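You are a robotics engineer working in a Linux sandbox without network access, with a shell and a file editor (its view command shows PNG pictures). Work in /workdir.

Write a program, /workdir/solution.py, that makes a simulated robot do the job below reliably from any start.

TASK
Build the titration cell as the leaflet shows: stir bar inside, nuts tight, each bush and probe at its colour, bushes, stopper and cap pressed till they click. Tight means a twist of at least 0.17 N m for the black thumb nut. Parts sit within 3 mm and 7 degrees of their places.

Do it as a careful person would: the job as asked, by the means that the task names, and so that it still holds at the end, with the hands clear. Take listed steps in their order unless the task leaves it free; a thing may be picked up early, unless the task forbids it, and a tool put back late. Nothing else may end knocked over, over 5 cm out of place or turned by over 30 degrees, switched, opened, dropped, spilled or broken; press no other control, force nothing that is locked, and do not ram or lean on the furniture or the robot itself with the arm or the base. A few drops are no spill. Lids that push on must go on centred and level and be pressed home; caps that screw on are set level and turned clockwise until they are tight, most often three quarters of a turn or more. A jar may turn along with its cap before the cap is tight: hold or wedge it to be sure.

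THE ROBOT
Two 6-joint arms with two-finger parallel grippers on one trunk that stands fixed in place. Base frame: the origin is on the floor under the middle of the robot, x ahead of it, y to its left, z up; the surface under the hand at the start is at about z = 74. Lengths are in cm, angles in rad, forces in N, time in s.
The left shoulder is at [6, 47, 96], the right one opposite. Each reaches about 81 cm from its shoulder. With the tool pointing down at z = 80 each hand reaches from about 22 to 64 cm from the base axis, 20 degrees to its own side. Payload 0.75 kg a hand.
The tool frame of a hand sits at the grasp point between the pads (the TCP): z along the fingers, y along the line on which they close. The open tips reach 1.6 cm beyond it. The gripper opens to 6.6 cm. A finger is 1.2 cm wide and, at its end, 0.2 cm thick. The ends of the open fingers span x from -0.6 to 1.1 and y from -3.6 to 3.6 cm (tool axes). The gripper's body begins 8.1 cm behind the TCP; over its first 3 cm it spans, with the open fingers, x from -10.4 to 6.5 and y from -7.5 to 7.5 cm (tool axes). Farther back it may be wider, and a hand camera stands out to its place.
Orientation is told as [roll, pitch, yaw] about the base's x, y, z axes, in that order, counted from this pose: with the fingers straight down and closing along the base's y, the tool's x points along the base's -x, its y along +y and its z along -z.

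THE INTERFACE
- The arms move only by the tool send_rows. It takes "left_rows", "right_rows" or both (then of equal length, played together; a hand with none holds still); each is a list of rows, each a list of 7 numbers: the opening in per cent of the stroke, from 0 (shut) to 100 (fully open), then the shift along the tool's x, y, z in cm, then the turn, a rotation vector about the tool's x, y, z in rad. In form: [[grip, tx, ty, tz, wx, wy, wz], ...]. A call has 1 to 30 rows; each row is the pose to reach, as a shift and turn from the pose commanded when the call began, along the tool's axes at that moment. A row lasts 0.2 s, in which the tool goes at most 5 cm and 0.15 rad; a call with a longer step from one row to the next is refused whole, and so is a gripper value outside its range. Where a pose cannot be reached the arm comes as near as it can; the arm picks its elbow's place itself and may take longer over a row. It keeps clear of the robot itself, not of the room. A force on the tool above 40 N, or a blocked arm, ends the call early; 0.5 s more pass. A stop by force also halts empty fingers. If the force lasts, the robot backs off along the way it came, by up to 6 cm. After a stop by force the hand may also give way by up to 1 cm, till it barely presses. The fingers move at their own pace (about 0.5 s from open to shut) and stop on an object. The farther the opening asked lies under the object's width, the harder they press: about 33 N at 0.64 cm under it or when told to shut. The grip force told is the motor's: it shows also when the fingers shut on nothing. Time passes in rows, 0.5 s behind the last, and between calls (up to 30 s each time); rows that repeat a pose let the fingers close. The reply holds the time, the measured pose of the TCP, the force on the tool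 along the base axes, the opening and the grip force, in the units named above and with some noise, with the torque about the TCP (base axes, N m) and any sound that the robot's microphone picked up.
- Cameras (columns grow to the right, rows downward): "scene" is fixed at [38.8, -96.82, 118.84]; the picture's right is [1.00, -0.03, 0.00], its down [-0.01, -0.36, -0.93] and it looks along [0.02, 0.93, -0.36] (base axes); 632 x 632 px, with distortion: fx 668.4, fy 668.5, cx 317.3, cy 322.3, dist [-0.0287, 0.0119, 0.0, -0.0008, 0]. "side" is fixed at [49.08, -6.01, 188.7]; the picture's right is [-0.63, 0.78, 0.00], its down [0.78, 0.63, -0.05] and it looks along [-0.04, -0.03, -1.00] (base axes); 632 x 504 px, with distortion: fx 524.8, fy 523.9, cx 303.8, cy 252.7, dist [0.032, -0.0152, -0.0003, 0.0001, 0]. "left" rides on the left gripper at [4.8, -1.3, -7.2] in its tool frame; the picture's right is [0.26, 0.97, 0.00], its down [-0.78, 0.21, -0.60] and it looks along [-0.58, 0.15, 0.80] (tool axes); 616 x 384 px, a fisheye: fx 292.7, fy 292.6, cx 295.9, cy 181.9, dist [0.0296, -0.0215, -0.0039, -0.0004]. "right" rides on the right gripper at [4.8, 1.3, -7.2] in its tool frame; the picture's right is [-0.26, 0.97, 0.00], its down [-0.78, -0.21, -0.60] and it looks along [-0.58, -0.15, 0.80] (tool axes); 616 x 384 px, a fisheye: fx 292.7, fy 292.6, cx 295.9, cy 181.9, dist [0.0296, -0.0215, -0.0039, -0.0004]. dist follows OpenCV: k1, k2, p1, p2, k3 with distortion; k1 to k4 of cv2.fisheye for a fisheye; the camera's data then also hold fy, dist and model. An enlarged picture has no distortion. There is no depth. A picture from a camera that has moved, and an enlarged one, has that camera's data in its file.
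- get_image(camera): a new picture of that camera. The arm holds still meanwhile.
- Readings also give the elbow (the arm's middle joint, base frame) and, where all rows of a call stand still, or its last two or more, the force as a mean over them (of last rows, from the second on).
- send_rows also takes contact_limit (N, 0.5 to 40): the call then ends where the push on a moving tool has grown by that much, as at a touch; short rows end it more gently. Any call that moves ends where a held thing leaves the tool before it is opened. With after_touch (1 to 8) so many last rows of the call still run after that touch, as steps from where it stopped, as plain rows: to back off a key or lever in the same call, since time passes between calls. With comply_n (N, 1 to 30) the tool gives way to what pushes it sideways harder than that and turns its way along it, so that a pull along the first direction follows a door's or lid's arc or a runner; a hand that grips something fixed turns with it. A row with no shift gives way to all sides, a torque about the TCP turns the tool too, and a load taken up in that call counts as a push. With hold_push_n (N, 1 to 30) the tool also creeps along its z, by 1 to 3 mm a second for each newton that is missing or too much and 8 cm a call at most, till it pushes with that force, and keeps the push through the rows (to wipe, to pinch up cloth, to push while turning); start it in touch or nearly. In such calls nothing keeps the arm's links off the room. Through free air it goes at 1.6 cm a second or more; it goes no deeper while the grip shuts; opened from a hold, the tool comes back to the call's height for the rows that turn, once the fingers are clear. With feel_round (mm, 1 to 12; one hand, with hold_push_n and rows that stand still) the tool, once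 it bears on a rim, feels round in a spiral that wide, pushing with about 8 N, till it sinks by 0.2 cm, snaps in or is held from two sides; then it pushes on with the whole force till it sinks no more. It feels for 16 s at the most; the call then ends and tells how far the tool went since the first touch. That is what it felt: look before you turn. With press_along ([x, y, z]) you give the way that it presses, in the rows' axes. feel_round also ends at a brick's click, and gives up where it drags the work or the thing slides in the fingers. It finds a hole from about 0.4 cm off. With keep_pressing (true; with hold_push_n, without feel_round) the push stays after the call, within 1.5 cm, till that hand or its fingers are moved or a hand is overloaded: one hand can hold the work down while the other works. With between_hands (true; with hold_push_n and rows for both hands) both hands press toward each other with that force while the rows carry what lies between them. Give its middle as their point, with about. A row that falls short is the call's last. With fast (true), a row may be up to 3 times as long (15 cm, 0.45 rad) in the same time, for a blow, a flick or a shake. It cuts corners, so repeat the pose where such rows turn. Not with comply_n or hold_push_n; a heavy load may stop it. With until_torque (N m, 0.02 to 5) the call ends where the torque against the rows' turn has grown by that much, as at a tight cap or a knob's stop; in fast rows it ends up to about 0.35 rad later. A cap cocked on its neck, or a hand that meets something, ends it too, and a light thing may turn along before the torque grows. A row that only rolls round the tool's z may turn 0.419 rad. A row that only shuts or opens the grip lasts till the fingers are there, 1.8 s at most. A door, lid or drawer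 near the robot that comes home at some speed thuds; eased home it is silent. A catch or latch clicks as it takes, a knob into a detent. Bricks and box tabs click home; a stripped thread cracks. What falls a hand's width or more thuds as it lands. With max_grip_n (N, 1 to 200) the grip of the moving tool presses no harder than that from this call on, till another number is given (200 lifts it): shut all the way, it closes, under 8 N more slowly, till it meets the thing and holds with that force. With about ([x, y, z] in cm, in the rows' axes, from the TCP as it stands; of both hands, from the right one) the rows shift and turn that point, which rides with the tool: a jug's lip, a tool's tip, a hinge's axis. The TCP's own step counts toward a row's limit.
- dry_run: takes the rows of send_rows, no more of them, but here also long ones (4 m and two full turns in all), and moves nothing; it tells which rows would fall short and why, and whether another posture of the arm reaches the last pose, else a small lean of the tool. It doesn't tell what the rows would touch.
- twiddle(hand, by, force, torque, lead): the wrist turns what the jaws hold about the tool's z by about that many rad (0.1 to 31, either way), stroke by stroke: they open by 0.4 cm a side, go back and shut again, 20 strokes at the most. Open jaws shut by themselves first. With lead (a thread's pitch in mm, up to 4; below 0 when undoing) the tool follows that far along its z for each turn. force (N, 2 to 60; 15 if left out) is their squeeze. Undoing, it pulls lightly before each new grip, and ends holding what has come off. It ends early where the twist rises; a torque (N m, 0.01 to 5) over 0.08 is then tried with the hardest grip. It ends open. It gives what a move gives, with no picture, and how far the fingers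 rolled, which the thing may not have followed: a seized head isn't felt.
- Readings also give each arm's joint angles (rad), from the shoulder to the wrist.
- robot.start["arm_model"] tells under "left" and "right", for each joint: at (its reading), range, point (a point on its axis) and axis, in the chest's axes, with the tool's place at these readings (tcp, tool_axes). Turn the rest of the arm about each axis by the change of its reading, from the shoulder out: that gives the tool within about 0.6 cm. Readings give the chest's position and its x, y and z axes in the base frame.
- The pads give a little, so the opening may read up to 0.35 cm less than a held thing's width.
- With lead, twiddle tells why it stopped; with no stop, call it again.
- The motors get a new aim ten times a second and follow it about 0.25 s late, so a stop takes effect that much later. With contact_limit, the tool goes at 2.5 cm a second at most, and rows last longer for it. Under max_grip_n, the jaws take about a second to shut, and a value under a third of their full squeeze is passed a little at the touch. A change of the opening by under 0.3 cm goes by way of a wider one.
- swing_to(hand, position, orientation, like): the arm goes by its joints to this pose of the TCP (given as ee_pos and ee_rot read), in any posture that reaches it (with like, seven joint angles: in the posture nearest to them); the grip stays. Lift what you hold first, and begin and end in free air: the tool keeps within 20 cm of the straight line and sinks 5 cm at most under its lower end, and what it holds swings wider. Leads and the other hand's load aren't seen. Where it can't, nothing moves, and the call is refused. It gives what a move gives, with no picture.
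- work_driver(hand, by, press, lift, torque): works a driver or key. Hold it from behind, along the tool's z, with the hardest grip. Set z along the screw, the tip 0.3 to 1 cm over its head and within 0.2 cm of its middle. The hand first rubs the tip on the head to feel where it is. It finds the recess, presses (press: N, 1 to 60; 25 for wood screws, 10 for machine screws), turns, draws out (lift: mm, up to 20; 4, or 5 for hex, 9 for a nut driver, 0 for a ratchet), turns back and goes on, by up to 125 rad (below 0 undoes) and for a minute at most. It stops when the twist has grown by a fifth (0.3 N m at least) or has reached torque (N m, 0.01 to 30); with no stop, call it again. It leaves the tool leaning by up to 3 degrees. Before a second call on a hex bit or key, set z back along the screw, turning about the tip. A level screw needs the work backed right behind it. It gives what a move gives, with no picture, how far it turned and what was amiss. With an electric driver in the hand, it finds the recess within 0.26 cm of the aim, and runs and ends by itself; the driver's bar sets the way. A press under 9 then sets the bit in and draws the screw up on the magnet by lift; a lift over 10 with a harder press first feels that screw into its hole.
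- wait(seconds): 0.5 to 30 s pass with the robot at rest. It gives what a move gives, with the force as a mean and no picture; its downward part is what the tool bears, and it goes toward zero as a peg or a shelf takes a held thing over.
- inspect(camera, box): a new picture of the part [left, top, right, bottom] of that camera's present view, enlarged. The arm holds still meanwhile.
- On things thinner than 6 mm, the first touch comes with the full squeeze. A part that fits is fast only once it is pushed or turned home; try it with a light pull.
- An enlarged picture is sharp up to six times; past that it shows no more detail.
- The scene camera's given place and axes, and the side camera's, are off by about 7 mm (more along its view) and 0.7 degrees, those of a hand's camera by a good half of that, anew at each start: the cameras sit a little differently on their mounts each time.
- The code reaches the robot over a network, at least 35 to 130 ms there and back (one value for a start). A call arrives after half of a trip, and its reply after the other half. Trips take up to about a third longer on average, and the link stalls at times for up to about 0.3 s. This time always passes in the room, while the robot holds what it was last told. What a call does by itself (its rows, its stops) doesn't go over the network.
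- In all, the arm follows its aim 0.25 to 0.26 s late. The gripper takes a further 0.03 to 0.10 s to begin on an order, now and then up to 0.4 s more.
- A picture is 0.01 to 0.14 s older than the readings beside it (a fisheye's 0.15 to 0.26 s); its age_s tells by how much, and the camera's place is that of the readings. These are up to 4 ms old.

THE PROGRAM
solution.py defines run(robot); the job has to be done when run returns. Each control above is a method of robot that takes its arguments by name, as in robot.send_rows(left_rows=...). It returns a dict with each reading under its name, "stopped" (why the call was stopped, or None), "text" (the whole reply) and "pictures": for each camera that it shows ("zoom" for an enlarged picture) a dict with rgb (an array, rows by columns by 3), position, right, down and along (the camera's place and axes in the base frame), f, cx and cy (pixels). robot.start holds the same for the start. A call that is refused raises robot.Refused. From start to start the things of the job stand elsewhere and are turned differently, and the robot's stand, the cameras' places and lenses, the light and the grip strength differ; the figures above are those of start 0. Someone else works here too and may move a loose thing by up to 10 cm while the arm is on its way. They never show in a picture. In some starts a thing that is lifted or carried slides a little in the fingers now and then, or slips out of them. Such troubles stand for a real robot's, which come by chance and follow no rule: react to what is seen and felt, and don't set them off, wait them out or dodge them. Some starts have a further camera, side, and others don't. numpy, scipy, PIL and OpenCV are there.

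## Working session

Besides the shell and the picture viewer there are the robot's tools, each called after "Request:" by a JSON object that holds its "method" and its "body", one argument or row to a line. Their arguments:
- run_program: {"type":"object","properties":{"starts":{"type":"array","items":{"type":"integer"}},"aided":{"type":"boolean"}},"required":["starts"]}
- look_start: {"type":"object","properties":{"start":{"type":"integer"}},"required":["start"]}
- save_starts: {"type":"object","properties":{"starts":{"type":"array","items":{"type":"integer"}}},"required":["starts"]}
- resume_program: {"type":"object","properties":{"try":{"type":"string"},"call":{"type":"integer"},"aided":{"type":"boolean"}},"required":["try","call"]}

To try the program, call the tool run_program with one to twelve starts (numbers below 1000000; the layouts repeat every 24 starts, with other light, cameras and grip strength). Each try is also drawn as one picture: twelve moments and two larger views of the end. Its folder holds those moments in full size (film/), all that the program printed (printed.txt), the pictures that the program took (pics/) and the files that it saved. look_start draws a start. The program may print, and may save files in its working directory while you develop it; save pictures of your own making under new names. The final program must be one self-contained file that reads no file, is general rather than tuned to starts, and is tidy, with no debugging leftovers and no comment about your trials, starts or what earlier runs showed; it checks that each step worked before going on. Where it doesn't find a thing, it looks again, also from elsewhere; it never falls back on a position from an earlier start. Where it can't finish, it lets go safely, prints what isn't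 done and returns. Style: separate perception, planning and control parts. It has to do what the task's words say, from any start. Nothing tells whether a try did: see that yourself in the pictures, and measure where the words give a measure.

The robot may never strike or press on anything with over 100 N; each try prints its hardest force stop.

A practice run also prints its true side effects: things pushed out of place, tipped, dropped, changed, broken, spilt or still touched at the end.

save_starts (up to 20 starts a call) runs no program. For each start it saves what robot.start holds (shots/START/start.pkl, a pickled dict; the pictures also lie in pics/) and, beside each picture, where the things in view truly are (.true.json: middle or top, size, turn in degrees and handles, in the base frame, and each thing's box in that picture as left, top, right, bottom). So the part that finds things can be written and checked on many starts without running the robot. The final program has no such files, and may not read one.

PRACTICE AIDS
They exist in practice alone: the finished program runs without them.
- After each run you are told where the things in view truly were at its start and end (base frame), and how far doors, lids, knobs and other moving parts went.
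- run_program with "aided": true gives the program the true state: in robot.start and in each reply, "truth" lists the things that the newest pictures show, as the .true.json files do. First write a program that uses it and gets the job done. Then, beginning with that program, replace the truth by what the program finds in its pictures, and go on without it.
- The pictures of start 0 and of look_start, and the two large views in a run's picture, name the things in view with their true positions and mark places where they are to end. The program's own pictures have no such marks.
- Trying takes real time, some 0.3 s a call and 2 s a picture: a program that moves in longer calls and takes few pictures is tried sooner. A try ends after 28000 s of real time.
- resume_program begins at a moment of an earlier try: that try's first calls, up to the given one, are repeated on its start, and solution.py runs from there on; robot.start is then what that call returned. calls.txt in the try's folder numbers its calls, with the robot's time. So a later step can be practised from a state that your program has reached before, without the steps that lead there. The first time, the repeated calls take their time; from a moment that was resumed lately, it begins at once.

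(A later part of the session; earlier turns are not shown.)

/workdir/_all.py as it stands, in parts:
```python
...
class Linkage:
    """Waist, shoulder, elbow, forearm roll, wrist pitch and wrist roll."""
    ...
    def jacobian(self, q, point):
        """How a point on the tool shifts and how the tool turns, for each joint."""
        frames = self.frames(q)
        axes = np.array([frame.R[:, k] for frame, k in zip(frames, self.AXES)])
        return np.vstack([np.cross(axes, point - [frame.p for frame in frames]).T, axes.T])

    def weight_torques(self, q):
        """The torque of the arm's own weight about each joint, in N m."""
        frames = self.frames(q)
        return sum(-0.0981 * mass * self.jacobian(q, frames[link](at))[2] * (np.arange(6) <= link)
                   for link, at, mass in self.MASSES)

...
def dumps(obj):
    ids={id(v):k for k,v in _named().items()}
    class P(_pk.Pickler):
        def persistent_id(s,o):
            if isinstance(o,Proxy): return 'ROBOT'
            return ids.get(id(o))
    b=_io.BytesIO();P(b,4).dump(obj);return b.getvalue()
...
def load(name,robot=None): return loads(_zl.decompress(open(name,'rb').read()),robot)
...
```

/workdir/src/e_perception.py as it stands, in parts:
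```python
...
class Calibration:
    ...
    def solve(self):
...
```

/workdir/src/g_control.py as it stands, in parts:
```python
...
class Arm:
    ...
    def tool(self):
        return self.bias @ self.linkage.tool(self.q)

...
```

```bash
cd /workdir; export OMP_NUM_THREADS=1; cat t19.py; ls runs | tail -5; tail -70 runs/017_start2/printed.txt | cut -c1-200
```

```text
from dev import *
L=Linkage(np.zeros(3))
log=pickle.load(open(f'runs/{sys.argv[1]}/log.pkl','rb'))
for e,n in zip(log,log[1:]):
    if e.get('name') not in('send_rows','swing_to') or not n.get('before') or not int(sys.argv[2])<=e['n']<=int(sys.argv[3]): continue
    s=e['kw'].get('hand') or ('left' if 'left_rows' in e['kw'] else 'right')
    a0,r0=e['before'][s][:2];a1,r1=n['before'][s][:2];ld=np.array([np.ones(6),L.weight_torques(r1)])
    lo,hi=(LEAD_FALLING*ld).sum(0),(LEAD_RISING*ld).sum(0)
    f=lambda v:' '.join(f'{x*1e3:5.0f}' for x in v)
    print(e['n'],s[0],e['name'][:5],len(e['kw'].get(s+'_rows',[])),'q5 %.2f'%r1[4],'| moved',f(r1-r0),'| lead-mid',f(a1-r1-(lo+hi)/2),'| half',f((hi-lo)/2),'| F',np.array(e['r'][s+'_ft_force']))
013_start2
014_start2
015_start2
016_start2
017_start2
h 0.606476179752832
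0 True h 0.58 turn 1.93 Tz 0.03 2.43 2.43
1 True h 0.55 turn 1.93 Tz -0.01 2.46 2.41
2 True h 0.51 turn 1.93 Tz 0.06 2.4 2.4
3 True h 0.48 turn 1.93 Tz 0.03 2.43 2.43
4 True h 0.45 turn 1.93 Tz 0.06 2.41 2.41
5 True h 0.42 turn 1.93 Tz 0.04 2.41 2.39
6 True h 0.39 turn 1.93 Tz 0.02 2.42 2.42
7 True h 0.36 turn 1.92 Tz -0.02 2.44 2.4
8 True h 0.33 turn 1.93 Tz 0.03 2.38 2.38
9 True h 0.30 turn 1.93 Tz 0.06 2.46 2.46
10 True h 0.27 turn 1.93 Tz -0.02 2.42 2.43
11 True h 0.24 turn 1.93 Tz 0.04 2.37 2.37
12 True h 0.21 turn 1.93 Tz 0.01 2.44 2.44
13 True h 0.18 turn 1.93 Tz -0.02 2.43 2.38
14 True h 0.15 turn 1.93 Tz 0.07 2.41 2.41
15 True h 0.12 turn 1.93 Tz 0.06 2.45 2.45
16 True h 0.08 turn 1.93 Tz 0.03 2.4 2.38
17 True h 0.05 turn 1.93 Tz 0.03 2.42 2.39
18 True h 0.02 turn 1.92 Tz -0.04 2.44 2.44
19 True h -0.01 turn 1.93 Tz 0.04 2.42 2.36
20 True h -0.04 turn 1.92 Tz -0.04 2.42 2.4
21 True h -0.07 turn 1.93 Tz 0.05 2.4 2.31
22 True h -0.10 turn 1.92 Tz -0.02 2.39 2.43
23 True h -0.13 turn 1.92 Tz -0.17 2.41 2.42
24 True h -0.16 turn 1.93 Tz 0.00 2.4 2.35
25 True h -0.19 turn 1.93 Tz -0.01 2.37 2.43
  STOP 240 send_rows stopped in row 6 (left hand): the force on the tool passed its limit at 40 N (the readings are from after the stop); the commanded pose is now the mea
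26 False h -0.20 turn 0.47 Tz 0.04 2.4 2.39
[242] t=452 cpu=20 
Tz 0.0542389291930988
1 turn 0.009 Tz -0.09 [0.14 0.25 0.06] [ 12.6 -11.9  -3.1] 0.0
2 turn 0.023 Tz 0.12 [-0.13 -0.25 -0.08] [-11.3  10.8   0.7] 0.0
3 turn 0.040 Tz 0.16 [ 0.01 -0.13 -0.08] [-1.9  2.3  1.7] 0.0
4 turn 0.050 Tz 0.15 [-0.1  -0.23 -0.09] [-4.   2.9  0.9] 0.0
5 turn 0.061 Tz 0.10 [0.26 0.14 0.01] [ 4.  -4.2  2.3] 0.0
6 turn 0.081 Tz 0.08 [0.19 0.09 0.  ] [ 1.5 -2.1  2.9] 0.0
7 turn 0.091 Tz 0.11 [-0.06 -0.16 -0.06] [-1.2  0.2  0.1] 0.0
8 turn 0.110 Tz 0.16 [ 0.18  0.03 -0.05] [ 1.  -1.8  1. ] 0.0
9 turn 0.128 Tz 0.07 [ 0.1  -0.04  0.02] [-1.7  1.3  0.5] 0.0
10 turn 0.136 Tz 0.05 [0.24 0.17 0.01] [-0.2 -0.9  1.8] 0.0
11 turn 0.153 Tz 0.03 [ 0.   -0.1   0.03] [-4.7  2.3 -0.3] 0.0
12 turn 0.172 Tz 0.10 [-0.14 -0.27 -0.02] [-5.7  4.4 -0.2] 0.0
13 turn 0.182 Tz 0.13 [ 0.01 -0.1  -0.06] [-0.6  0.4  1.3] 0.0
14 turn 0.203 Tz 0.12 [-0.09 -0.22 -0.03] [-3.2  2.3  1.2] 0.0
15 turn 0.212 Tz 0.10 [-0.11 -0.26  0.01] [-10.2   8.5  -1.1] 0.0
16 turn 0.231 Tz -0.07 [-0.12 -0.09  0.06] [-1.9  2.1  2.5] 0.0
17 turn 0.243 Tz 0.05 [ 0.09 -0.03  0.03] [-3.9  2.7  0.9] 0.0
18 turn 0.261 Tz 0.12 [-0.1  -0.28  0.02] [-11.1   7.8  -1.3] 0.0
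19 turn 0.275 Tz 0.08 [-0.12 -0.27  0.04] [-1.   0.2  2.3] 0.0
20 turn 0.288 Tz 0.13 [-0.11 -0.29  0.02] [-11.8   9.1  -0.3] 0.0
21 turn 0.306 Tz 0.09 [ 0.01 -0.13  0.01] [ 1.5 -1.8  2.4] 0.0
22 turn 0.319 Tz 0.11 [ 0.07 -0.09  0.  ] [-10.9   8.4   0. ] 0.0
23 turn 0.331 Tz 0.14 [-0.1  -0.28  0.02] [-3.7  2.2  1.8] 0.0
24 turn 0.349 Tz -0.10 [-0.04  0.08  0.02] [-11.2   8.5   1.7] 0.0
25 turn 0.367 Tz 0.08 [-0.01 -0.17  0.05] [0.3 0.  2.9] 0.0
26 turn 0.378 Tz 0.11 [-0.01 -0.2   0.04] [-5.7  3.7  2.5] 0.0
27 turn 0.395 Tz 0.13 [ 0.18  0.11 -0.12] [-9.7  6.3  1.3] 0.0
28 turn 0.413 Tz 0.08 [ 0.   -0.16  0.05] [ 1.2 -1.6  4.2] 0.0
29 turn 0.426 Tz 0.03 [-0.05 -0.21  0.12] [-13.2   9.4   0.3] 0.0
30 turn 0.442 Tz -0.08 [-0.22 -0.16  0.11] [-5.3  3.6  2.2] 0.0
31 turn 0.453 Tz 0.12 [-0.05 -0.26  0.07] [-12.8   9.3   0.4] 0.0
32 turn 0.474 Tz 0.09 [-0.05 -0.27  0.12] [-13.8  10.    0. ] 0.0
33 turn 0.484 Tz 0.09 [-0.03 -0.26  0.11] [-4.4  2.3  2.3] 0.0
34 turn 0.501 Tz 0.11 [-0.04 -0.3   0.13] [-14.2   9.6   0.6] 0.0
35 turn 0.514 Tz 0.04 [-0.07 -0.2   0.1 ] [-4.6  3.7  2. ] 0.0
36 turn 0.525 Tz 0.10 [-0.06 -0.27  0.11] [-13.5   8.7   0.7] 0.0
37 turn 0.543 Tz 0.16 [-0.04 -0.31  0.09] [-13.8   9.8   1. ] 0.0
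38 turn 0.562 Tz 0.11 [-0.04 -0.27  0.11] [-14.2   9.7   0.3] 0.0
39 turn 0.572 Tz 0.12 [-0.02 -0.31  0.15] [-14.5   9.3   0. ] 0.0
```

```bash
cd /workdir; cat dev.py; cat t10.py; cat t15.py; python3 - <<'E'
import pickle,numpy as np
np.set_printoptions(precision=3,suppress=True,linewidth=200)
L=pickle.load(open('runs/017_start2/log.pkl','rb'))
for e in L:
    if 236<=e['n']<=246:
        r=e['r'];side='left' if 'left_rows' in e['kw'] else 'right'
        rows=np.array(e['kw'].get(side+'_rows',[[0]*7]))
        print(e['n'],e['name'],side,len(rows),{k:v for k,v in e['kw'].items() if 'rows' not in k},'last',rows[-1],r['stopped'])
        print('   ',r[side+'_ee_pos'],r[side+'_ee_rot'],r[side+'_ft_force'],r[side+'_wrist_torque'],r[side+'_gripper_width'])
        if r['stopped']: print(r['text'])
E
```

```text
import glob,json,pickle,sys,os
from PIL import Image
ns={}
_src=''.join(open(f).read()+'\n\n' for f in sorted(glob.glob('/workdir/src/*.py')))
open(f'/workdir/_all{os.getpid()}.tmp','w').write(_src+open('/workdir/hook.py').read());os.replace(f'/workdir/_all{os.getpid()}.tmp','/workdir/_all.py')
from _all import *
import _all
np.set_printoptions(precision=2,suppress=True,linewidth=220)
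def pic(f):
    p=json.load(open(f.replace('.png','.json')));p['rgb']=np.array(Image.open(f).convert('RGB'));return p
def lv(f): return View(pic(f))
def draw(view,bodies,covers=(),k=2,slack=0.02,flip=False):
    im=cv2.resize(view.rgb.astype(np.uint8),None,fx=k,fy=k,interpolation=cv2.INTER_CUBIC)
    for b in bodies:
        e=Edges(view,b,covers)
        if not len(e): continue
        for p,w in zip(e.pixels,e.hits()):
            c=(0,255,0) if w else (255,0,255)
            q=(p+0.5)*k-0.5
            cv2.circle(im,(int(round(q[0]*16)),int(round(q[1]*16))),14,c,-1,cv2.LINE_AA,4)
    return im[::-1,::-1].copy() if flip else im
def sheet(ims,out,cols=2,scale=1.0,labels=None):
    W=max(i.shape[1] for i in ims);H=max(i.shape[0] for i in ims);rows=(len(ims)+cols-1)//cols
    M=np.zeros((H*rows,W*cols,3),np.uint8)
    for k,im in enumerate(ims):
        M[k//cols*H:k//cols*H+im.shape[0],k%cols*W:k%cols*W+im.shape[1]]=im
        if labels: cv2.putText(M,str(labels[k]),(k%cols*W+5,k//cols*H+int(18/scale)),0,0.55/scale,(255,255,0),max(1,int(1.5/scale)))
    if scale!=1: M=cv2.resize(M,None,fx=scale,fy=scale,interpolation=cv2.INTER_AREA)
    Image.fromarray(M).save(out)
from dev import *
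import tab,time
def relearn(f):
    j=load(f);j.sight.calibration=c=Calibration(j.arms,j.world.cell)
    for p in j.world.parts: p.pose=None
    j.world.fixtures=[]
    for a in j.arms:
        a.offsets=np.zeros(6);a.mount=a.told_mount
        own=[v for v in j.views if v.arm is a]
        for v in own: v.rig=v.rig[:1]
        c.learn(a,own)
    [placed(v) for v in j.views];return j
SH={};_m=Sight.match
def match(s,b,*a):
    r=_m(s,b,*a);SH[b.name]=max(SH.get(b.name,0),r[0]);return r
Sight.match=match
if __name__=='__main__':
  for f in sys.argv[1:]:
    t=time.time();j=relearn(f'runs/{f}/explore.bin');c=j.sight.calibration
    print(f,'cell',j.world.cell.pose.p,round(j.world.cell.pose.yaw,3),[c.count(a) for a in j.arms],round(time.time()-t,1))
    for a in j.arms:
        E=np.array([a.camera_at(v.reading).twist_to(j.world.cell.pose@c.samples[v][0]) for v in c.samples if v.arm is a]).reshape(-1,6)*[1,1,1,57,57,57]
        if 0: print('  ',(a.offsets*1e3).round(),a.told_mount.twist_to(a.mount)*[1,1,1,57,57,57],'fingerfit',c.mounts[a][0].twist_to(a.mount)[:3],'res',np.sqrt((E**2).mean(0)))
    SH.clear();t=time.time();j.sight.survey(j.views);T=tab.truth(int(f.split('start')[1]));P=np.array([x['centre'] for x in T]);out=[]
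    for p in j.world.parts:
        if p.pose is None: out.append(p.name+f' MISSING {SH.get(p.name)}');continue
        k=np.argmin(np.linalg.norm(P-p.middle,axis=1));d=p.middle-P[k]
        out.append(f"{tab.short[T[k]['name']]}({d[0]:.1f},{d[1]:.1f}|{SH[p.name]:.2f})")
    print('  ',' '.join(out),[(x.name,x.pose.p[:2].round(1).tolist()) for x in j.world.fixtures],round(time.time()-t,1))
    save(f'v/{f}.bin',j)
from dev import *
import tab,time
C={**pickle.load(open('cells0.pkl','rb')),**pickle.load(open('cells1.pkl','rb'))};C[15]=np.array([48,10,74.])
NAME={'long stir bar':'stir bar','cell lid':'lid','blue electrode':'blue probe','yellow temperature probe':'yellow probe','red dosing tip':'red probe','green gas frit':'green probe','orange drying tube':'orange probe','orange drying tube cap':'cap','purple stopper':'stopper'}
class R:
    Refused=Exception
def true_job(i):
    R.start=pickle.load(open(f'shots/{i}/start.pkl','rb'));j=Job(R);w=j.world
    w.cell.pose=Pose([round((C[i][0]-3)/5)*5+3,round(C[i][1]/5)*5,74]);P={p.name:p for p in w.parts};nuts=['left thumb nut','right thumb nut']
    for t in tab.truth(i):
        n=nuts.pop(0) if 'nut' in t['name'] else NAME.get(t['name'],t['name'].replace('port ',''));p=P[n]
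        pose=Pose(R=rot_z(np.radians(t['yaw'])+(np.pi/2 if n=='lid' else 0)))@list(p.kind.rests.values())[0]
        p.pose=pose.shifted((t['centre']-p.at(pose).middle)*[1,1,0]+UP*74)
    for p in w.parts:
        if p.pose is None: p.pose=Pose(w.cell.pose.p+[-18,-8*(1+w.parts.index(p)%3),0])@list(p.kind.rests.values())[0];print('unseen',p.name)
    w.fixtures=[rack_around([p.pose.p[:2] for p in w.parts if 'probe' in p.name]),Body('block',BLOCK,Pose(w.cell.pose.p+[-15,-17,0]))]
    w.ground=slab(outline(np.vstack([b.pose(b.shape.hull.corners) for b in w.bodies])[:,:2]),0,148)
    for a in j.arms: a.reading=j.planner.watching(a)
    return j
def show(l): return f"{l.arm.side[0].upper()}{np.degrees(np.pi-l.pick.tilt):.0f}"
if __name__=='__main__':
  for i in eval(sys.argv[1]):
    j=true_job(i);out=[];t0=time.time()
    for step in j.world.steps:
        for p in sorted(step,key=lambda p:-flat_distance(p.home.p,j.arms[1].linkage.shoulder)):
            t=time.time();legs=j.planner.route(p);n=''.join(x[0] for x in p.name.split())
            out.append(n+':'+('NONE' if not legs else '+'.join(map(show,legs))+f'={sum(l.cost-LEG_COST for l in legs):.1f}')+(f'({time.time()-t:.0f}s)' if time.time()-t>2 else ''))
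            p.pose=p.home if p.kind is not BAR else Pose(p.home.p)@BAR.rests['lying']
    print(i,j.world.cell.pose.p[:2],' '.join(out),round(time.time()-t0),flush=True)
236 send_rows left 17 {'until_torque': 0.12} last [0.    0.234 0.068 0.194 1.265 0.017 1.488] None
    [54.38, 2.8, 86.85] [-0.014, -0.688, -1.696] [-19.6, 10.2, 0.4] [-0.04, -0.25, 0.23] 2.43
237 send_rows left 1 {} last [53.03  0.    0.    0.    0.    0.    0.  ] None
    [54.37, 2.8, 86.84] [-0.012, -0.689, -1.698] [9.0, -5.6, 1.8] [0.23, 0.13, -0.19] 3.53
238 send_rows left 17 {} last [53.03  -0.207  0.071 -0.179 -1.265 -0.017 -1.488] None
    [54.63, 2.9, 87.03] [0.009, -0.704, 0.236] [-13.9, 19.7, 0.5] [-0.28, -0.01, -0.17] 3.53
239 send_rows left 1 {'max_grip_n': 12} last [ 0.  0.  0.  0.  0. -0.  0.] None
    [54.61, 2.94, 87.11] [0.014, -0.705, 0.237] [-3.2, 4.4, 2.3] [0.07, 0.24, 0.2] 2.4
240 send_rows left 17 {'until_torque': 0.12} last [0.    0.234 0.068 0.194 1.265 0.017 1.488] stopped in row 6 (left hand): the force on the tool passed its limit at 40 N (the readings are from after the stop); the commanded pose is now the measured one
    [54.82, 2.87, 87.09] [0.002, -0.703, -0.232] [-9.0, 12.1, -1.3] [-0.21, -0.03, -0.22] 2.39
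time: 510.4
left_ee_pos: [54.82, 2.87, 87.09]
left_ee_rot: [0.002, -0.703, -0.232]
left_ft_force: [-9.0, 12.1, -1.3]
left_wrist_torque: [-0.21, -0.03, -0.22]
left_gripper_width: 2.39
left_gripper_force: 10.8
left_joint angles: [0.85, 0.84, 0.0, 1.045, -0.588, 0.744, 0.951]
left_elbow: [23.28, 27.43, 111.61]
right_ee_pos: [36.1, -21.44, 100.49]
right_ee_rot: [-0.007, -0.963, 0.742]
right_ft_force: [-0.1, 0.1, 0.0]
right_wrist_torque: [0.02, -0.02, -0.01]
right_gripper_width: 6.6
right_gripper_force: 0.0
right_joint angles: [0.684, -0.298, 0.0, 2.375, 0.37, 0.112, -0.401]
right_elbow: [3.65, -48.96, 126.36]
left joints allow a turn about the tool's z of: [4.014, -2.094]
chest position: [0.0, 0.02, 96.0]
chest axes: [[1.0, 0.0, -0.0001], [0.0, 1.0, 0.0001], [0.0001, -0.0001, 1.0]]
stops so far: 1, the hardest at 40 N
stopped in row 6 (left hand): the force on the tool passed its limit at 40 N (the readings are from after the stop); the commanded pose is now the measured one
241 send_rows left 1 {} last [53.03  0.    0.    0.    0.    0.   -0.  ] None
    [54.75, 2.85, 87.0] [0.002, -0.702, -0.227] [-1.9, 2.6, -1.6] [-0.19, -0.21, -0.17] 3.48
242 send_rows left 5 {} last [53.03  -1.9   -0.259 -2.359  0.253 -0.032  0.293] None
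    [54.81, 2.74, 88.78] [0.018, -0.719, -0.611] [14.4, -14.7, -3.3] [0.27, 0.15, 0.03] 3.48
243 send_rows left 1 {'max_grip_n': 200} last [0. 0. 0. 0. 0. 0. 0.] None
    [54.71, 2.69, 88.74] [0.014, -0.716, -0.616] [13.5, -14.4, -3.5] [0.24, 0.08, 0.01] 0.0
244 send_rows left 1 {} last [0. 0. 0. 0. 0. 0. 0.] None
    [54.7, 2.69, 88.76] [0.014, -0.716, -0.616] [13.4, -13.5, -3.5] [0.21, 0.06, 0.05] 0.0
245 send_rows left 2 {} last [ 0.    -1.572 -0.009 -1.234  0.006 -0.034  0.008] None
    [54.87, 2.48, 90.62] [0.018, -0.749, -0.628] [12.6, -11.9, -3.1] [0.14, 0.25, 0.06] 0.0
246 send_rows left 2 {} last [0.    2.158 0.007 1.898 0.006 0.043 0.015] None
    [54.79, 2.54, 89.69] [0.019, -0.73, -0.644] [-11.3, 10.8, 0.7] [-0.13, -0.25, -0.08] 0.0
```

```bash
cd /workdir; export OMP_NUM_THREADS=1; cat > t23.py <<'E'
from dev import *
L=Linkage(np.zeros(3))
rows=[]
for f in sorted(glob.glob('runs/*/log.pkl')):
    log=pickle.load(open(f,'rb'));bad={'left':False,'right':False}
    for e,n in zip(log,log[1:]):
        if not isinstance(e,dict) or e.get('name') not in('send_rows','swing_to') or not n.get('before') or 'r' not in e: continue
        s=e['kw'].get('hand') or ('left' if 'left_rows' in e['kw'] else 'right')
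        if e['name']=='swing_to': bad[s]=False
        if e['r']['stopped']: bad[s]=True
        if bad[s]: continue
        a1,r1=n['before'][s][:2]
        J=L.jacobian(r1,L.tool(r1).p)
        tau=J[:3].T@np.array(e['r'][s+'_ft_force'])/100+J[3:].T@np.array(e['r'][s+'_wrist_torque'])
        rows.append((a1-r1,tau,L.weight_torques(r1),r1,r1-e['before'][s][1]))
D,T,W,Q,M=map(np.array,zip(*rows));print(len(D))
for j in range(6):
    ok=(np.abs(Q[:,4])>0.3)&(Q[:,2]>0.6)
    A=np.c_[T[:,j],W[:,j],np.ones(len(D))][ok];y=D[ok,j]
    w=np.ones(len(y))
    for _ in range(10):
        c=np.linalg.lstsq(A*w[:,None],y*w,rcond=None)[0];r=y-A@c;w=1/np.sqrt(1+(r/(2*np.median(np.abs(r))))**2)
    print(j,'K %.1f'%(-1/c[0]),'sag/Nm %.2f const %.2f'%(c[1]*1e3,c[2]*1e3),'res %.2f of %.2f'%(np.median(np.abs(r))*1e3,np.median(np.abs(y-np.median(y)))*1e3),'tau pct',np.percentile(T[ok,j],[2,25,50,75,98]))
pickle.dump((D,T,W,Q,M),open('t23.pkl','wb'))
E
python3 t23.py
```

```text
824
0 K 1829.6 sag/Nm 0.00 const -0.01 res 0.99 of 1.04 tau pct [-2.61 -0.43 -0.01  0.44  2.75]
1 K 229.2 sag/Nm -0.58 const -10.05 res 10.30 of 10.06 tau pct [-2.73 -0.23  0.84  1.77  4.68]
2 K 425.0 sag/Nm -2.34 const 0.21 res 3.52 of 6.63 tau pct [-3.99 -1.77  0.86  3.36  4.99]
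3 K 1437.8 sag/Nm -18.94 const -0.05 res 3.14 of 4.14 tau pct [-0.54 -0.14  0.    0.16  0.52]
4 K -920.7 sag/Nm -10.06 const 0.49 res 3.49 of 4.14 tau pct [-3.5  -1.26  0.    2.16  4.08]
5 K -98.2 sag/Nm -697.37 const -0.34 res 3.68 of 3.54 tau pct [-0.1  -0.04 -0.    0.05  0.11]
```

```bash
cd /workdir; export OMP_NUM_THREADS=1; cat > t24.py <<'E'
from dev import *
L=Linkage(np.zeros(3))
rows=[]
for f in sorted(glob.glob('runs/*/log.pkl')):
    log=pickle.load(open(f,'rb'));bad={'left':False,'right':False}
    for e,n in zip(log,log[1:]):
        if not isinstance(e,dict) or e.get('name') not in('send_rows','swing_to') or not n.get('before') or 'r' not in e: continue
        s=e['kw'].get('hand') or ('left' if 'left_rows' in e['kw'] else 'right')
        if e['name']=='swing_to': bad[s]=False
        if e['r']['stopped']: bad[s]=True
        if bad[s]: continue
        a1,r1=n['before'][s][:2]
        rows.append((a1-r1,e['r'][s+'_ft_force'],e['r'][s+'_wrist_torque'],L.weight_torques(r1),r1,r1-e['before'][s][1],L.jacobian(r1,L.tool(r1).p),int(f[5:8]),e['n']))
D,F,T,W,Q,M,J,RUN,N=map(np.array,zip(*rows));print(len(D))
pickle.dump((D,F,T,W,Q,M,J,RUN,N),open('t23.pkl','wb'))
tf=np.einsum('nij,ni->nj',J[:,:3],F)/100;tt=np.einsum('nij,ni->nj',J[:,3:],T)
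for j in range(6):
    for name,t in (('F',tf),('T',tt)):
        ok=(np.abs(Q[:,4])>0.3)&(Q[:,2]>0.6)&(RUN<16)
        up,dn=ok&(M[:,j]>0.02),ok&(M[:,j]<-0.02)
        print(j,name,'up',np.percentile(t[up,j],[10,25,50,75,90]),'down',np.percentile(t[dn,j],[10,25,50,75,90]))
for k in np.flatnonzero(RUN==13)[:60]: print(N[k],(M[k]*1e3).round(),'|',tf[k,:3],tt[k,3:],'|',(D[k]*1e3).round())
E
python3 t24.py
```

```text
824
0 F up [-1.44 -0.44 -0.15  0.18  1.09] down [-1.39 -0.39  0.04  0.57  1.76]
0 T up [-0.08 -0.02  0.01  0.06  0.11] down [-0.13 -0.03  0.01  0.05  0.13]
1 F up [-2.21 -1.18  0.73  1.56  2.13] down [-0.49 -0.21  0.9   3.25  4.52]
1 T up [-0.28 -0.26 -0.18  0.24  0.29] down [-0.28 -0.25  0.18  0.25  0.28]
2 F up [-4.01 -3.54 -3.02 -1.94 -1.  ] down [2.06 2.87 3.75 4.47 5.04]
2 T up [-0.15  0.17  0.24  0.27  0.3 ] down [-0.29 -0.27 -0.24 -0.19 -0.13]
3 F up [-0.42 -0.11  0.05  0.26  0.46] down [-0.41 -0.19 -0.01  0.08  0.29]
3 T up [-0.13 -0.12 -0.1  -0.08 -0.06] down [0.05 0.07 0.09 0.12 0.14]
4 F up [-0.65  0.16  2.19  3.18  3.85] down [-2.9  -2.32 -1.27 -0.13  1.94]
4 T up [-0.3  -0.29 -0.27 -0.25 -0.22] down [0.16 0.23 0.27 0.29 0.32]
5 F up [-0. -0.  0.  0.  0.] down [-0. -0.  0.  0.  0.]
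5 T up [-0.01  0.02  0.04  0.07  0.09] down [-0.09 -0.07 -0.04 -0.02 -0.  ]
61 [  312.  1086. -1393.  -833.  1416.  2328.] | [-2.02  1.28  4.39] [ 0.13 -0.3  -0.03] | [  3.  -3. -20.  -9.   9.   5.]
62 [   2.  134.   70.  -14. -181.   93.] | [ 0.34 -1.62 -1.04] [0.21 0.28 0.05] | [ -0.  -9.   9.  -8. -11.   8.]
64 [ -0.  -7.   9.  -5. -12. -14.] | [ 1.6  -1.05 -5.27] [0.14 0.26 0.03] | [  0. -37.   1.  -6.  -3.   2.]
65 [  0.  70. -11.  -7. -54.  38.] | [-0.74  0.64  3.68] [0.14 0.26 0.03] | [-0. -7. -9. -6. -4.  4.]
66 [ -5.   1.  -1.  16.  14. -17.] | [-0.26  1.61  1.07] [-0.14 -0.31 -0.01] | [ -0. -24.  -5.  -0.   2.   2.]
67 [ 0. -0. -0.  1. -7. -0.] | [-0.27  1.    0.7 ] [-0.1   0.29 -0.06] | [ -0. -23.  -6.  -6.  -4.  10.]
68 [-0. -0. -1.  0. -2.  0.] | [0.07 0.16 0.36] [0.01 0.25 0.01] | [  0. -23.  -5.  -6.  -3.  10.]
69 [ -0. -73.   0.  10.  54. -32.] | [ 0.94  1.55 -1.51] [-0.1  -0.3  -0.03] | [  1. -33. -14.  -2.   7.   1.]
70 [  -1. -135. -141.   14.  245. -117.] | [-0.18  3.5   1.64] [ 0.05 -0.26  0.  ] | [  1. -43. -12.  -5.   5.  -6.]
71 [ -243.   -34.    19.   323.  -594. -1604.] | [-0.42  2.19  5.17] [-0.08 -0.29 -0.03] | [ -1. -10. -14.   4.  -3.  -3.]
72 [  0.  57.  41. -11. -79.  20.] | [ 0.21 -2.45 -1.83] [0.02 0.16 0.  ] | [-1. -9. -1. -2.  0. -2.]
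75 [  -0.   69.   81.  -15. -147.   23.] | [ 0.31 -2.91 -2.32] [0.07 0.28 0.04] | [ -1.  -2. -12.  -5.   4.   3.]
76 [ 0.  0. -0.  0.  3. -0.] | [0.25 2.79 3.3 ] [-0.12 -0.28 -0.09] | [  0. -25.  -8.  -2.  -6.   3.]
77 [-0. -0.  0. -0.  0. -2.] | [-0.63  1.15  1.52] [ 0.13 -0.21  0.07] | [  0. -24.  -9.  -1.  -6.   5.]
78 [  1. -79. -70.  15. 139. -19.] | [-0.31  3.87  2.07] [-0.09 -0.26 -0.03] | [ -1. -40. -15.   8.   3. -11.]
79 [  -99. -1065.  1376.   615.  -776.  -810.] | [ 0.1   0.16 -2.9 ] [-0.1  0.3 -0.1] | [ -3. -21.   5.  30. -11. -25.]
80 [ -2.  -3.   5.  25.  -2. -24.] | [-0.23  0.   -3.1 ] [-0.05  0.29 -0.05] | [ -1. -18.   0.   2.  -9.   2.]
81 [  229.  1024. -1269.   634.   811. -1037.] | [1.09 1.58 4.5 ] [-0.13 -0.26 -0.06] | [ -1.  -6. -20.   6.   5.  -3.]
82 [ -1.  32.  20.  21. -47. -29.] | [ 0.03 -2.14 -1.21] [-0.08  0.31 -0.04] | [ -1.  -6. -10.  -4.  -0.   7.]
84 [ -0.  10. -30.  -7.  22.   8.] | [0.84 1.72 4.74] [ 0.1  -0.27  0.05] | [  0. -12.  -9.  -6.  -3.   8.]
85 [ -0.  53.  18.  18. -59. -29.] | [ 0.53 -1.27  2.32] [-0.12  0.28 -0.05] | [  1.  -6.  -5.   4. -13.  -1.]
86 [  0.   0.   0.  -1. -20.   6.] | [-0.63  0.79 -1.09] [0.09 0.27 0.05] | [ -0. -26.  -8.   4.  -3.  -6.]
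87 [ -0.  -0.   1.   7.   0. -10.] | [ 0.04  0.96 -0.84] [ 0.07 -0.26  0.04] | [  0. -25.  -9.   4.   6.  -2.]
88 [ 0. -0. -2. -3.  7.  2.] | [0.13 1.46 1.89] [ 0.02 -0.38 -0.03] | [  0. -25.  -7.   6.  -1.  -5.]
89 [ -0. -56.  -5. -21.  69.  32.] | [0.28 5.3  2.08] [ 0.1  -0.31  0.06] | [  0. -47. -16.  -1.  -5.   2.]
90 [  0. -52. -12. -15.  70.  26.] | [0.37 5.96 2.8 ] [ 0.09 -0.3   0.07] | [ -0. -43. -31.  -6.   7.  10.]
91 [  96.  -60.   64. -812.  183. 1988.] | [-1.38  3.1   5.58] [ 0.16 -0.25  0.05] | [  3. -11. -15.  -9.  -1.   4.]
92 [  1.  84.  11. -23. -75.  47.] | [-1.64  2.18  4.61] [0.1  0.32 0.06] | [  2.  -9. -21.  -5.  -1.  -4.]
93 [  1.  61.  -8. -21. -49.  32.] | [-1.41 -0.81  2.97] [ 0.21  0.35 -0.02] | [  1.  -5. -11.  -3. -10.   3.]
94 [ 0.  1. -4.  2.  6.  1.] | [ 0.82 -0.94 -3.09] [0.13 0.22 0.07] | [ -0. -26.  -4.  -8.  -5.  -1.]
95 [ 0. -0.  1.  0. -1.  0.] | [-0.94  0.47  0.48] [-0.07  0.02 -0.06] | [ -0. -25.  -5.  -8.  -4.  -1.]
96 [ -1. -63.  -6.  20.  62. -39.] | [-0.4   4.33  2.31] [-0.1  -0.27 -0.01] | [  1. -41. -14.  -4.  -0.  -2.]
97 [ -0. -68. -42.  22.  95. -53.] | [0.57 3.46 1.41] [-0.1  -0.26 -0.02] | [  0. -42. -15.   1.   6.  -8.]
98 [ -355.   -98.   345.  1467.  -260. -2909.] | [-2.01  1.34 -2.95] [-0.12  0.09 -0.04] | [ -3. -38.  -1.  11.   0.  -7.]
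99 [   0.  104.   -9.   66.  -50. -107.] | [ 1.38 -1.12  1.18] [-0.11  0.3  -0.09] | [ -3. -11.  -6.  14.  -3. -10.]
101 [-3. -6. 10.  7.  5. -3.] | [-2.43  2.14 -2.49] [-0.13 -0.28 -0.05] | [ -3. -40.  -0.   6.   5.  -3.]
102 [ -3.  71.  -6.  51. -32. -84.] | [ 1.49 -0.98  2.14] [-0.1   0.3  -0.05] | [  0.  -2. -28.  -1.  -4.  13.]
103 [ -0.  -0.   2.   3. -11.   2.] | [-1.87  0.61 -2.29] [-0.11  0.28 -0.09] | [  0. -23.  -9.  13.  -0.  -1.]
104 [  0.   0.   6.  15.   0. -12.] | [-1.88  1.49 -1.83] [-0.1  -0.17 -0.04] | [ -0. -24. -13.   5.  12.   2.]
105 [ -0.  -1.   3.  13.  -5. -12.] | [-1.73  0.68 -1.85] [-0.15  0.3  -0.08] | [  0. -22. -10.   3.  -0.   3.]
106 [ 0. -0.  0. -0. -0. -0.] | [-1.05 -1.1  -1.93] [0.1  0.1  0.08] | [ -0. -22. -10.   3.  -0.   3.]
107 [ -0. -72.  26. -44.  31.  66.] | [-1.83  3.75 -1.52] [ 0.09 -0.28  0.04] | [  0. -44.  -6.  -2.   5.   9.]
108 [  -0. -284. -206. -274.  296.  489.] | [-0.05  5.27  2.87] [ 0.07 -0.27  0.02] | [  0. -35. -28.   5.   7.  -0.]
109 [  127.   304.  -542. -1355.  -109.  2022.] | [-2.85  2.52  4.53] [-0.11 -0.26 -0.04] | [  2.  -3. -38.  -3.  10.  -7.]
110 [   0.   41.  270. -135. -244.  217.] | [-0.02 -1.32 -1.12] [0.14 0.26 0.09] | [  1. -19.  15. -18. -19.  16.]
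113 [  1.  -0.  25. -22. -26.  30.] | [ 1.63  2.53 -1.06] [ 0.04 -0.23  0.03] | [  1. -48.   1.  -8.  -7.   4.]
114 [ -0.   0.  -8.   8.   2. -11.] | [-1.63  3.89  4.46] [-0.09 -0.28 -0.08] | [  0. -26. -17.  -6.   1.   3.]
117 [  1.  -6.  22. -19. -10.  27.] | [ 2.21  2.25 -3.13] [0.06 0.27 0.1 ] | [  0. -43. -14.   2.   1. -12.]
118 [  0.   1.  -6.   7.   0. -14.] | [-0.61  2.63  2.75] [-0.12 -0.27 -0.07] | [ -0. -26. -21.  -7.   2.   5.]
119 [ 0. -0. -0. -0. -0.  0.] | [0.4  1.77 1.43] [0.02 0.27 0.01] | [ -0. -25. -10. -16.  -7.  13.]
```

```bash
cd /workdir; export OMP_NUM_THREADS=1; cat > t25.py <<'E'
import pickle,numpy as np
np.set_printoptions(precision=2,suppress=True,linewidth=200)
D,F,T,W,Q,M,J,RUN,N=pickle.load(open('t23.pkl','rb'))
ok=(np.abs(Q[:,4])>0.5)&(Q[:,2]>0.8)&(RUN<16)
f=np.linalg.solve(J[:,3:,3:],T[...,None])[...,0]
S=np.sign(M)*(np.abs(M)>0.015)
for s3 in(-1,1):
  for s5 in(-1,1):
    k=ok&(S[:,3]==s3)&(S[:,5]==s5);print(s3,s5,k.sum(),'sum',np.percentile(f[k,0],[25,50,75]),np.percentile(f[k,2],[25,50,75]),' proj',*[np.percentile(np.einsum('ni,ni->n',J[k,3:,j],T[k]),[25,50,75]) for j in(3,5)])
k=ok&(S!=0)[:,3:].all(1)&(np.abs(M).max(1)<0.5)
A=(J[k,3:,3:]*S[k,None,3:]).reshape(-1,3);c=np.linalg.lstsq(A,T[k].ravel(),rcond=None)[0];print(k.sum(),c,np.median(np.abs(A@c-T[k].ravel())))
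A=(np.linalg.inv(J[k,3:,3:].transpose(0,2,1))*S[k,None,3:]).reshape(-1,3);c=np.linalg.lstsq(A,T[k].ravel(),rcond=None)[0];print(k.sum(),c,np.median(np.abs(A@c-T[k].ravel())))
for k in np.flatnonzero((RUN==17)&(N>130))[::4][:30]:
  print(N[k],(M[k]*1e3).round(),f[k],T[k],F[k],(D[k]*1e3).round())
for k in np.flatnonzero((RUN==17)&(N>130))[2::4][:30]:
  print(N[k],(M[k]*1e3).round(),f[k],T[k],F[k],(D[k]*1e3).round())
E
python3 t25.py
```

```text
Traceback (most recent call last):
  File "/workdir/t25.py", line 9, in <module>
    k=ok&(S[:,3]==s3)&(S[:,5]==s5);print(s3,s5,k.sum(),'sum',np.percentile(f[k,0],[25,50,75]),np.percentile(f[k,2],[25,50,75]),' proj',*[np.percentile(np.einsum('ni,ni->n',J[k,3:,j],T[k]),[25,50,75]) for j in(3,5)])
                                                             ~~~~~~~~~~~~~^^^^^^^^^^^^^^^^^^^
IndexError: index -1 is out of bounds for axis 0 with size 0
```

```bash
cd /workdir; export OMP_NUM_THREADS=1; sed -i 's/k=ok&(S\[:,3\]==s3)&(S\[:,5\]==s5);print/k=ok\&(S[:,3]==s3)\&(S[:,5]==s5);k.any() and print/' t25.py; sed -i 's/\[::4\]\[:30\]/[::4][:28:2]/; s/\[2::4\]\[:30\]/[2::4][4:28]/' t25.py; python3 t25.py 2>&1 | tail -60
```

```text
-1 1 64 sum [0.09 0.1  0.13] [-0.04 -0.02 -0.  ]  proj [0.07 0.09 0.12] [0.02 0.04 0.06]
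1 -1 56 sum [-0.14 -0.11 -0.08] [0.   0.01 0.03]  proj [-0.12 -0.1  -0.08] [-0.06 -0.04 -0.02]
1 1 1 sum [-0.11 -0.11 -0.11] [0.03 0.03 0.03]  proj [-0.09 -0.09 -0.09] [-0.07 -0.07 -0.07]
35 [-0.12 -0.27 -0.03] 0.01975635930111755
35 [-0.08 -0.27  0.03] 0.02206046991007307
131 [  -0.   35.   68.    7. -101.  -12.] [-0.04  0.22  0.02] [0.13 0.18 0.  ] [-0.7 -0.9  3.7] [-0. -3. -9. -3.  1.  5.]
141 [-0. -1.  2.  0. -1.  6.] [ 0.13  0.31 -0.01] [ 0.23  0.15 -0.19] [ 4.5 -3.2  0.6] [  1.  -8. -16.  -4.   6.  -2.]
149 [ 0. -0.  1. -1. -0.  5.] [ 0.14  0.29 -0.02] [ 0.24  0.14 -0.17] [ 5.8 -3.3  0.7] [  0.  -8. -18.  -8.   5.  -6.]
157 [ 0. -1.  3. -1. -2.  3.] [ 0.12  0.28 -0.03] [ 0.22  0.15 -0.15] [ 7.6 -4.5  1.1] [  1.  -9. -16.  -7.   8.  -3.]
165 [ 1.  0.  0. -4. -0.  4.] [0.15 0.13 0.06] [ 0.17 -0.03 -0.13] [-4.8  3.5  2.3] [  2. -12.  -9.  -5.   5.   2.]
173 [ 0. -0.  2. -1. -0.  4.] [ 0.14  0.31 -0.01] [ 0.24  0.15 -0.19] [ 7.9 -5.3  0.5] [  1. -11. -10.  -8.   2.   1.]
181 [ 0. -2.  4. -2. -3.  4.] [ 0.15  0.31 -0.01] [ 0.25  0.14 -0.19] [ 8.9 -5.4  0.7] [  2. -14.  -9.  -9.   4.   3.]
189 [ 0.  0.  0. -1.  0.  2.] [0.13 0.28 0.  ] [ 0.22  0.12 -0.18] [ 7.3 -4.3  1.8] [  3. -13.  -5.  -2.   3.   3.]
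197 [ 0. -1.  3. -2. -2.  5.] [ 0.16  0.32 -0.02] [ 0.26  0.15 -0.19] [ 9.6 -5.5  0.9] [  1. -13.  -9.  -8.   3.   0.]
205 [-0. -2.  5. -1. -3.  3.] [ 0.15  0.27 -0.02] [ 0.24  0.12 -0.16] [ 9.4 -5.9  1.1] [  2. -11. -10. -11.   3.   3.]
213 [-0. -2.  5. -2. -4.  4.] [0.17 0.32 0.01] [ 0.27  0.13 -0.21] [ 9.7 -7.   1.4] [  3. -19.   3.  -7.  -2.   5.]
221 [-1. -1.  3. -1. -3.  3.] [0.1  0.26 0.  ] [ 0.19  0.12 -0.17] [ 9.2 -5.4  1. ] [  8. -11.  -9.   0.  14.  -3.]
229 [-0. -1.  3. -0. -1.  3.] [ 0.14  0.3  -0.01] [ 0.23  0.14 -0.18] [ 8.6 -4.6  1.3] [  1.  -8. -13.  -5.   3.  13.]
237 [ 0. -1.  3. -2. -2.  3.] [0.14 0.29 0.  ] [ 0.23  0.13 -0.19] [ 9.  -5.6  1.8] [  2.  -6. -17.  -4.   9.   3.]
151 [ -0.   7. -15.  -2.  11.   5.] [-0.03 -0.32  0.02] [-0.21 -0.12 -0.21] [-14.   18.8  -0.1] [ -1. -21.  10.   6. -10.  -8.]
155 [ -1.  13. -26.   4.  16.   2.] [-0.01  0.34  0.02] [0.22 0.17 0.2 ] [ 3.3 -6.7  6.8] [ -2. -25.  15.   6. -13.  -8.]
159 [ -2.   9. -16.   1.  10.   0.] [ 0.11  0.07 -0.02] [ 0.1  -0.06  0.06] [-8.  10.8  2.1] [ -1. -22.  13.   8. -13. -10.]
163 [ -1.  12. -23.   2.  14.   3.] [ 0.05 -0.01  0.03] [ 0.05 -0.04 -0.03] [-8.4 10.8  1.6] [ -3. -22.  14.   9. -10. -14.]
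167 [ -1.  13. -25.   4.  15.  -5.] [-0.03 -0.34  0.  ] [-0.23 -0.13 -0.21] [-13.6  19.8   1.1] [ -2. -21.  11.   6. -11.  -8.]
171 [ 0.  2. -5. -1.  5.  0.] [-0.13  0.32  0.06] [0.16 0.26 0.16] [ 4.2 -7.2  3.6] [ -2. -22.  13.   7. -12. -10.]
175 [-1. -0.  2.  4.  1. -4.] [-0.01  0.35  0.04] [0.24 0.17 0.19] [ 4.9 -7.9  3.4] [ -2. -12.  -7.   5.  -1.  -5.]
179 [ -0.   1.   0.   1.   0. -12.] [-0.01  0.26 -0.02] [0.15 0.12 0.18] [-1.6  3.   0.3] [ -2. -18.   2.   7.  -5.  -3.]
183 [ -1.   7. -12.   5.   6.  -3.] [ 0.14 -0.05  0.04] [ 0.08 -0.13 -0.07] [-9.9 13.2  1.3] [ -3. -22.  12.   6.  -9. -10.]
187 [-0.  2. -7.  1.  4. -1.] [-0.04  0.35  0.04] [0.22 0.2  0.19] [ 4.5 -8.1  2.4] [ -3. -20.  12.   7. -11. -14.]
191 [ -2.  10. -21.  -3.  12.   4.] [ 0.04 -0.34 -0.05] [-0.23 -0.19 -0.18] [-13.9  20.2  -0.2] [ -1. -15.  -1.   6.  -5.  -7.]
195 [-0.  3. -3. -1.  3. -8.] [ 0.03 -0.41 -0.02] [-0.26 -0.21 -0.24] [-15.   19.9  -0.2] [ -2. -20.   7.   8.  -8.  -7.]
199 [-0.  0.  0.  4.  3. -5.] [ 0.12 -0.22  0.02] [-0.05 -0.19 -0.16] [-10.6  14.7   1. ] [ -2. -23.  14.   7. -13. -11.]
203 [ -2.   8. -14.   4.  10.  -5.] [ 0.05 -0.33 -0.  ] [-0.18 -0.19 -0.21] [-13.1  20.   -0.8] [ -1. -20.   6.   5.  -8.  -4.]
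207 [ 0.  2. -4.  3.  3. -3.] [-0.03 -0.37 -0.01] [-0.26 -0.14 -0.22] [-13.4  19.1  -0.3] [ -3. -17.   2.   7.  -3.  -9.]
211 [  0.   7. -17.  -1.  10.   6.] [ 0.14  0.28 -0.01] [0.26 0.01 0.18] [ 0.6 -1.1  2.2] [ -2. -15.  -2.   6.  -3.  -7.]
215 [-0.  1.  5. -3. -0. -9.] [-0.16  0.26  0.04] [0.1  0.25 0.14] [ 2.8 -2.4  0. ] [ -2. -14.  -8.   9.  -0.  -1.]
219 [ -1.   8. -15.  -1.  12.   1.] [0.05 0.3  0.07] [0.27 0.11 0.13] [ 2.4 -4.9  3.5] [ -2. -22.  14.   9. -14. -11.]
223 [-1.  3. -2.  7. -2. -1.] [-0.12  0.32  0.01] [0.13 0.24 0.2 ] [ 12.9 -16.8   3.3] [ -3. -18.   4.   4.  -5.  -9.]
227 [-1.  3. -7.  3.  4. -0.] [-0.09 -0.33 -0.02] [-0.28 -0.08 -0.19] [-13.6  19.9   0.4] [ -3. -14.   1.   7.  -4. -10.]
231 [ -0.   6. -14.  -3.  10.   5.] [-0.01  0.35  0.16] [0.32 0.19 0.1 ] [ 3.4 -4.6  3.2] [ -2. -19.   8.   7.  -8. -10.]
235 [ -0.   7. -15.   1.  12.   2.] [-0.17  0.27 -0.03] [0.05 0.25 0.2 ] [ 7.9 -9.5  4.9] [ -1. -20.   9.   4. -10.  -6.]
239 [ -1.  10. -22.   1.  17.   5.] [-0.15  0.28 -0.03] [0.07 0.24 0.2 ] [-3.2  4.4  2.3] [ -4. -25.  24.  11. -18. -14.]
```

```bash
cd /workdir; export OMP_NUM_THREADS=1; cat tab.py | head -30; python3 - <<'E'
import json,glob
f=sorted(glob.glob('shots/2/pics/*side*.true.json')+glob.glob('shots/2/pics/*scene*.true.json'))[0]
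d=json.load(open(f));print(type(d));t=d if isinstance(d,list) else d.get('things',d)
print(json.dumps(t)[:900])
E
grep -n "" runs/016_start2/printed.txt | tail -22 | cut -c1-160
```

```text
import pickle,json,numpy as np,glob
short={'long stir bar':'bar','cell lid':'lid','blue electrode':'Pb','yellow temperature probe':'Py','red dosing tip':'Pr','green gas frit':'Pg','orange drying tube':'Po','black thumb nut':'nut','blue port bush':'Bb','yellow port bush':'By','red port bush':'Br','green port bush':'Bg','orange port bush':'Bo','orange drying tube cap':'cap','purple stopper':'stop'}
def truth(i):
    T={}
    for f in glob.glob(f'shots/{i}/pics/*.true.json'):
        for t in json.load(open(f))['things']:
            T[(t['name'],tuple(t['centre']))]=t
    return list(T.values())
if __name__=='__main__':
  for i in range(24):
    s=pickle.load(open(f'shots/{i}/start.pkl','rb'))
    am=s['arm_model']
    L=np.array(am['left']['point'][1])+s['chest position'];R=np.array(am['right']['point'][1])+s['chest position']
    T=truth(i)
    print(i,'L',L,'R',R,'n',len(T),'z',T[0]['foot_top_z'][0], s['left_ee_pos'],s['right_ee_pos'], list(s['pictures']))
    print('   ',' '.join(f"{short.get(t['name'],t['name'])}({t['centre'][0]:.0f},{t['centre'][1]:.0f}|{np.hypot(*(np.array(t['centre'])-L)[:2]):.0f},{np.hypot(*(np.array(t['centre'])-R)[:2]):.0f})" for t in sorted(T,key=lambda t:short.get(t['name'],''))))
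<class 'dict'>
[{"name": "long stir bar", "centre": [41.6, -7.5, 74.5], "size": [3.4, 0.9, 0.9], "yaw": -49.0, "tilt": 0, "foot_top_z": [74.0, 74.9], "box": [267, 421, 287, 434]}, {"name": "cell lid", "centre": [63.1, 16.3, 75.5], "size": [18.2, 10.8, 3.0], "yaw": 89.0, "tilt": 0, "foot_top_z": [74.0, 77.0], "box": [352, 340, 405, 380]}, {"name": "blue electrode", "centre": [63.1, -24.2, 79.8], "size": [1.5, 1.5, 10.4], "yaw": -122.0, "tilt": 0, "foot_top_z": [74.6, 85.0], "box": [467, 395, 481, 432]}, {"name": "yellow temperature probe", "centre": [60.2, -19.5, 79.4], "size": [1.4, 1.4, 9.6], "yaw": -122.0, "tilt": 0, "foot_top_z": [74.6, 84.2], "box": [430, 388, 442, 416]}, {"name": "red dosing tip", "centre": [57.5, -23.7, 79.6], "size": [1.4, 1.4, 9.2], "yaw": -122.0, "tilt": 0, "foot_top_z": [75.0, 84.2], "box": [421, 404, 434, 434]}, {"name": "green gas frit", "centre": [65.7, -20.0, 79.4], "size
48:h 0.026350959069418423
49:20 12 h 0.00 [-0.07 -0.   -0.07] [ 0.05  0.11 -0.11] lag -2 Tz -0.12 [-0.02 -0.16  0.29] q6 19 2.42 11.0
50:21 12 h 0.00 [-0.14 -0.02  0.03] [ 0.05  0.06 -0.07] lag -1 Tz -0.16 [-0.03 -0.16  0.34] q6 15 2.43 10.9
51:22 12 h 0.00 [0.04 0.01 0.  ] [ 0.03  0.02 -0.09] lag -2 Tz -0.15 [-0.03 -0.12  0.3 ] q6 13 2.44 11.0
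52:  STOP 280 send_rows stopped in row 14 (left hand): the force on the tool passed its limit at 40 N (the readings are from after the stop); the commanded pose
53:Traceback (most recent call last):
54:  File "solution.py", line 2009, in run
55:    try: main(job)
56:         ~~~~^^^^^
57:  File "solution.py", line 2061, in main
58:    arm.glide(*[t.raised(h) for t in T[1:]])
59:    ~~~~~~~~~^^^^^^^^^^^^^^^^^^^^^^^^^^^^^^^
60:  File "solution.py", line 1751, in glide
61:    return self.track(path, **options)
62:           ~~~~~~~~~~^^^^^^^^^^^^^^^^^
63:  File "solution.py", line 1717, in track
64:    return self.send(aims + aims[-1:], **options)
65:           ~~~~~~~~~^^^^^^^^^^^^^^^^^^^^^^^^^^^^^
66:  File "solution.py", line 1710, in send
67:    raise Trouble(reply["stopped"])
68:<run_path>.Trouble: stopped in row 14 (left hand): the force on the tool passed its limit at 40 N (the readings are from after the stop); the commanded pose 
69:
```

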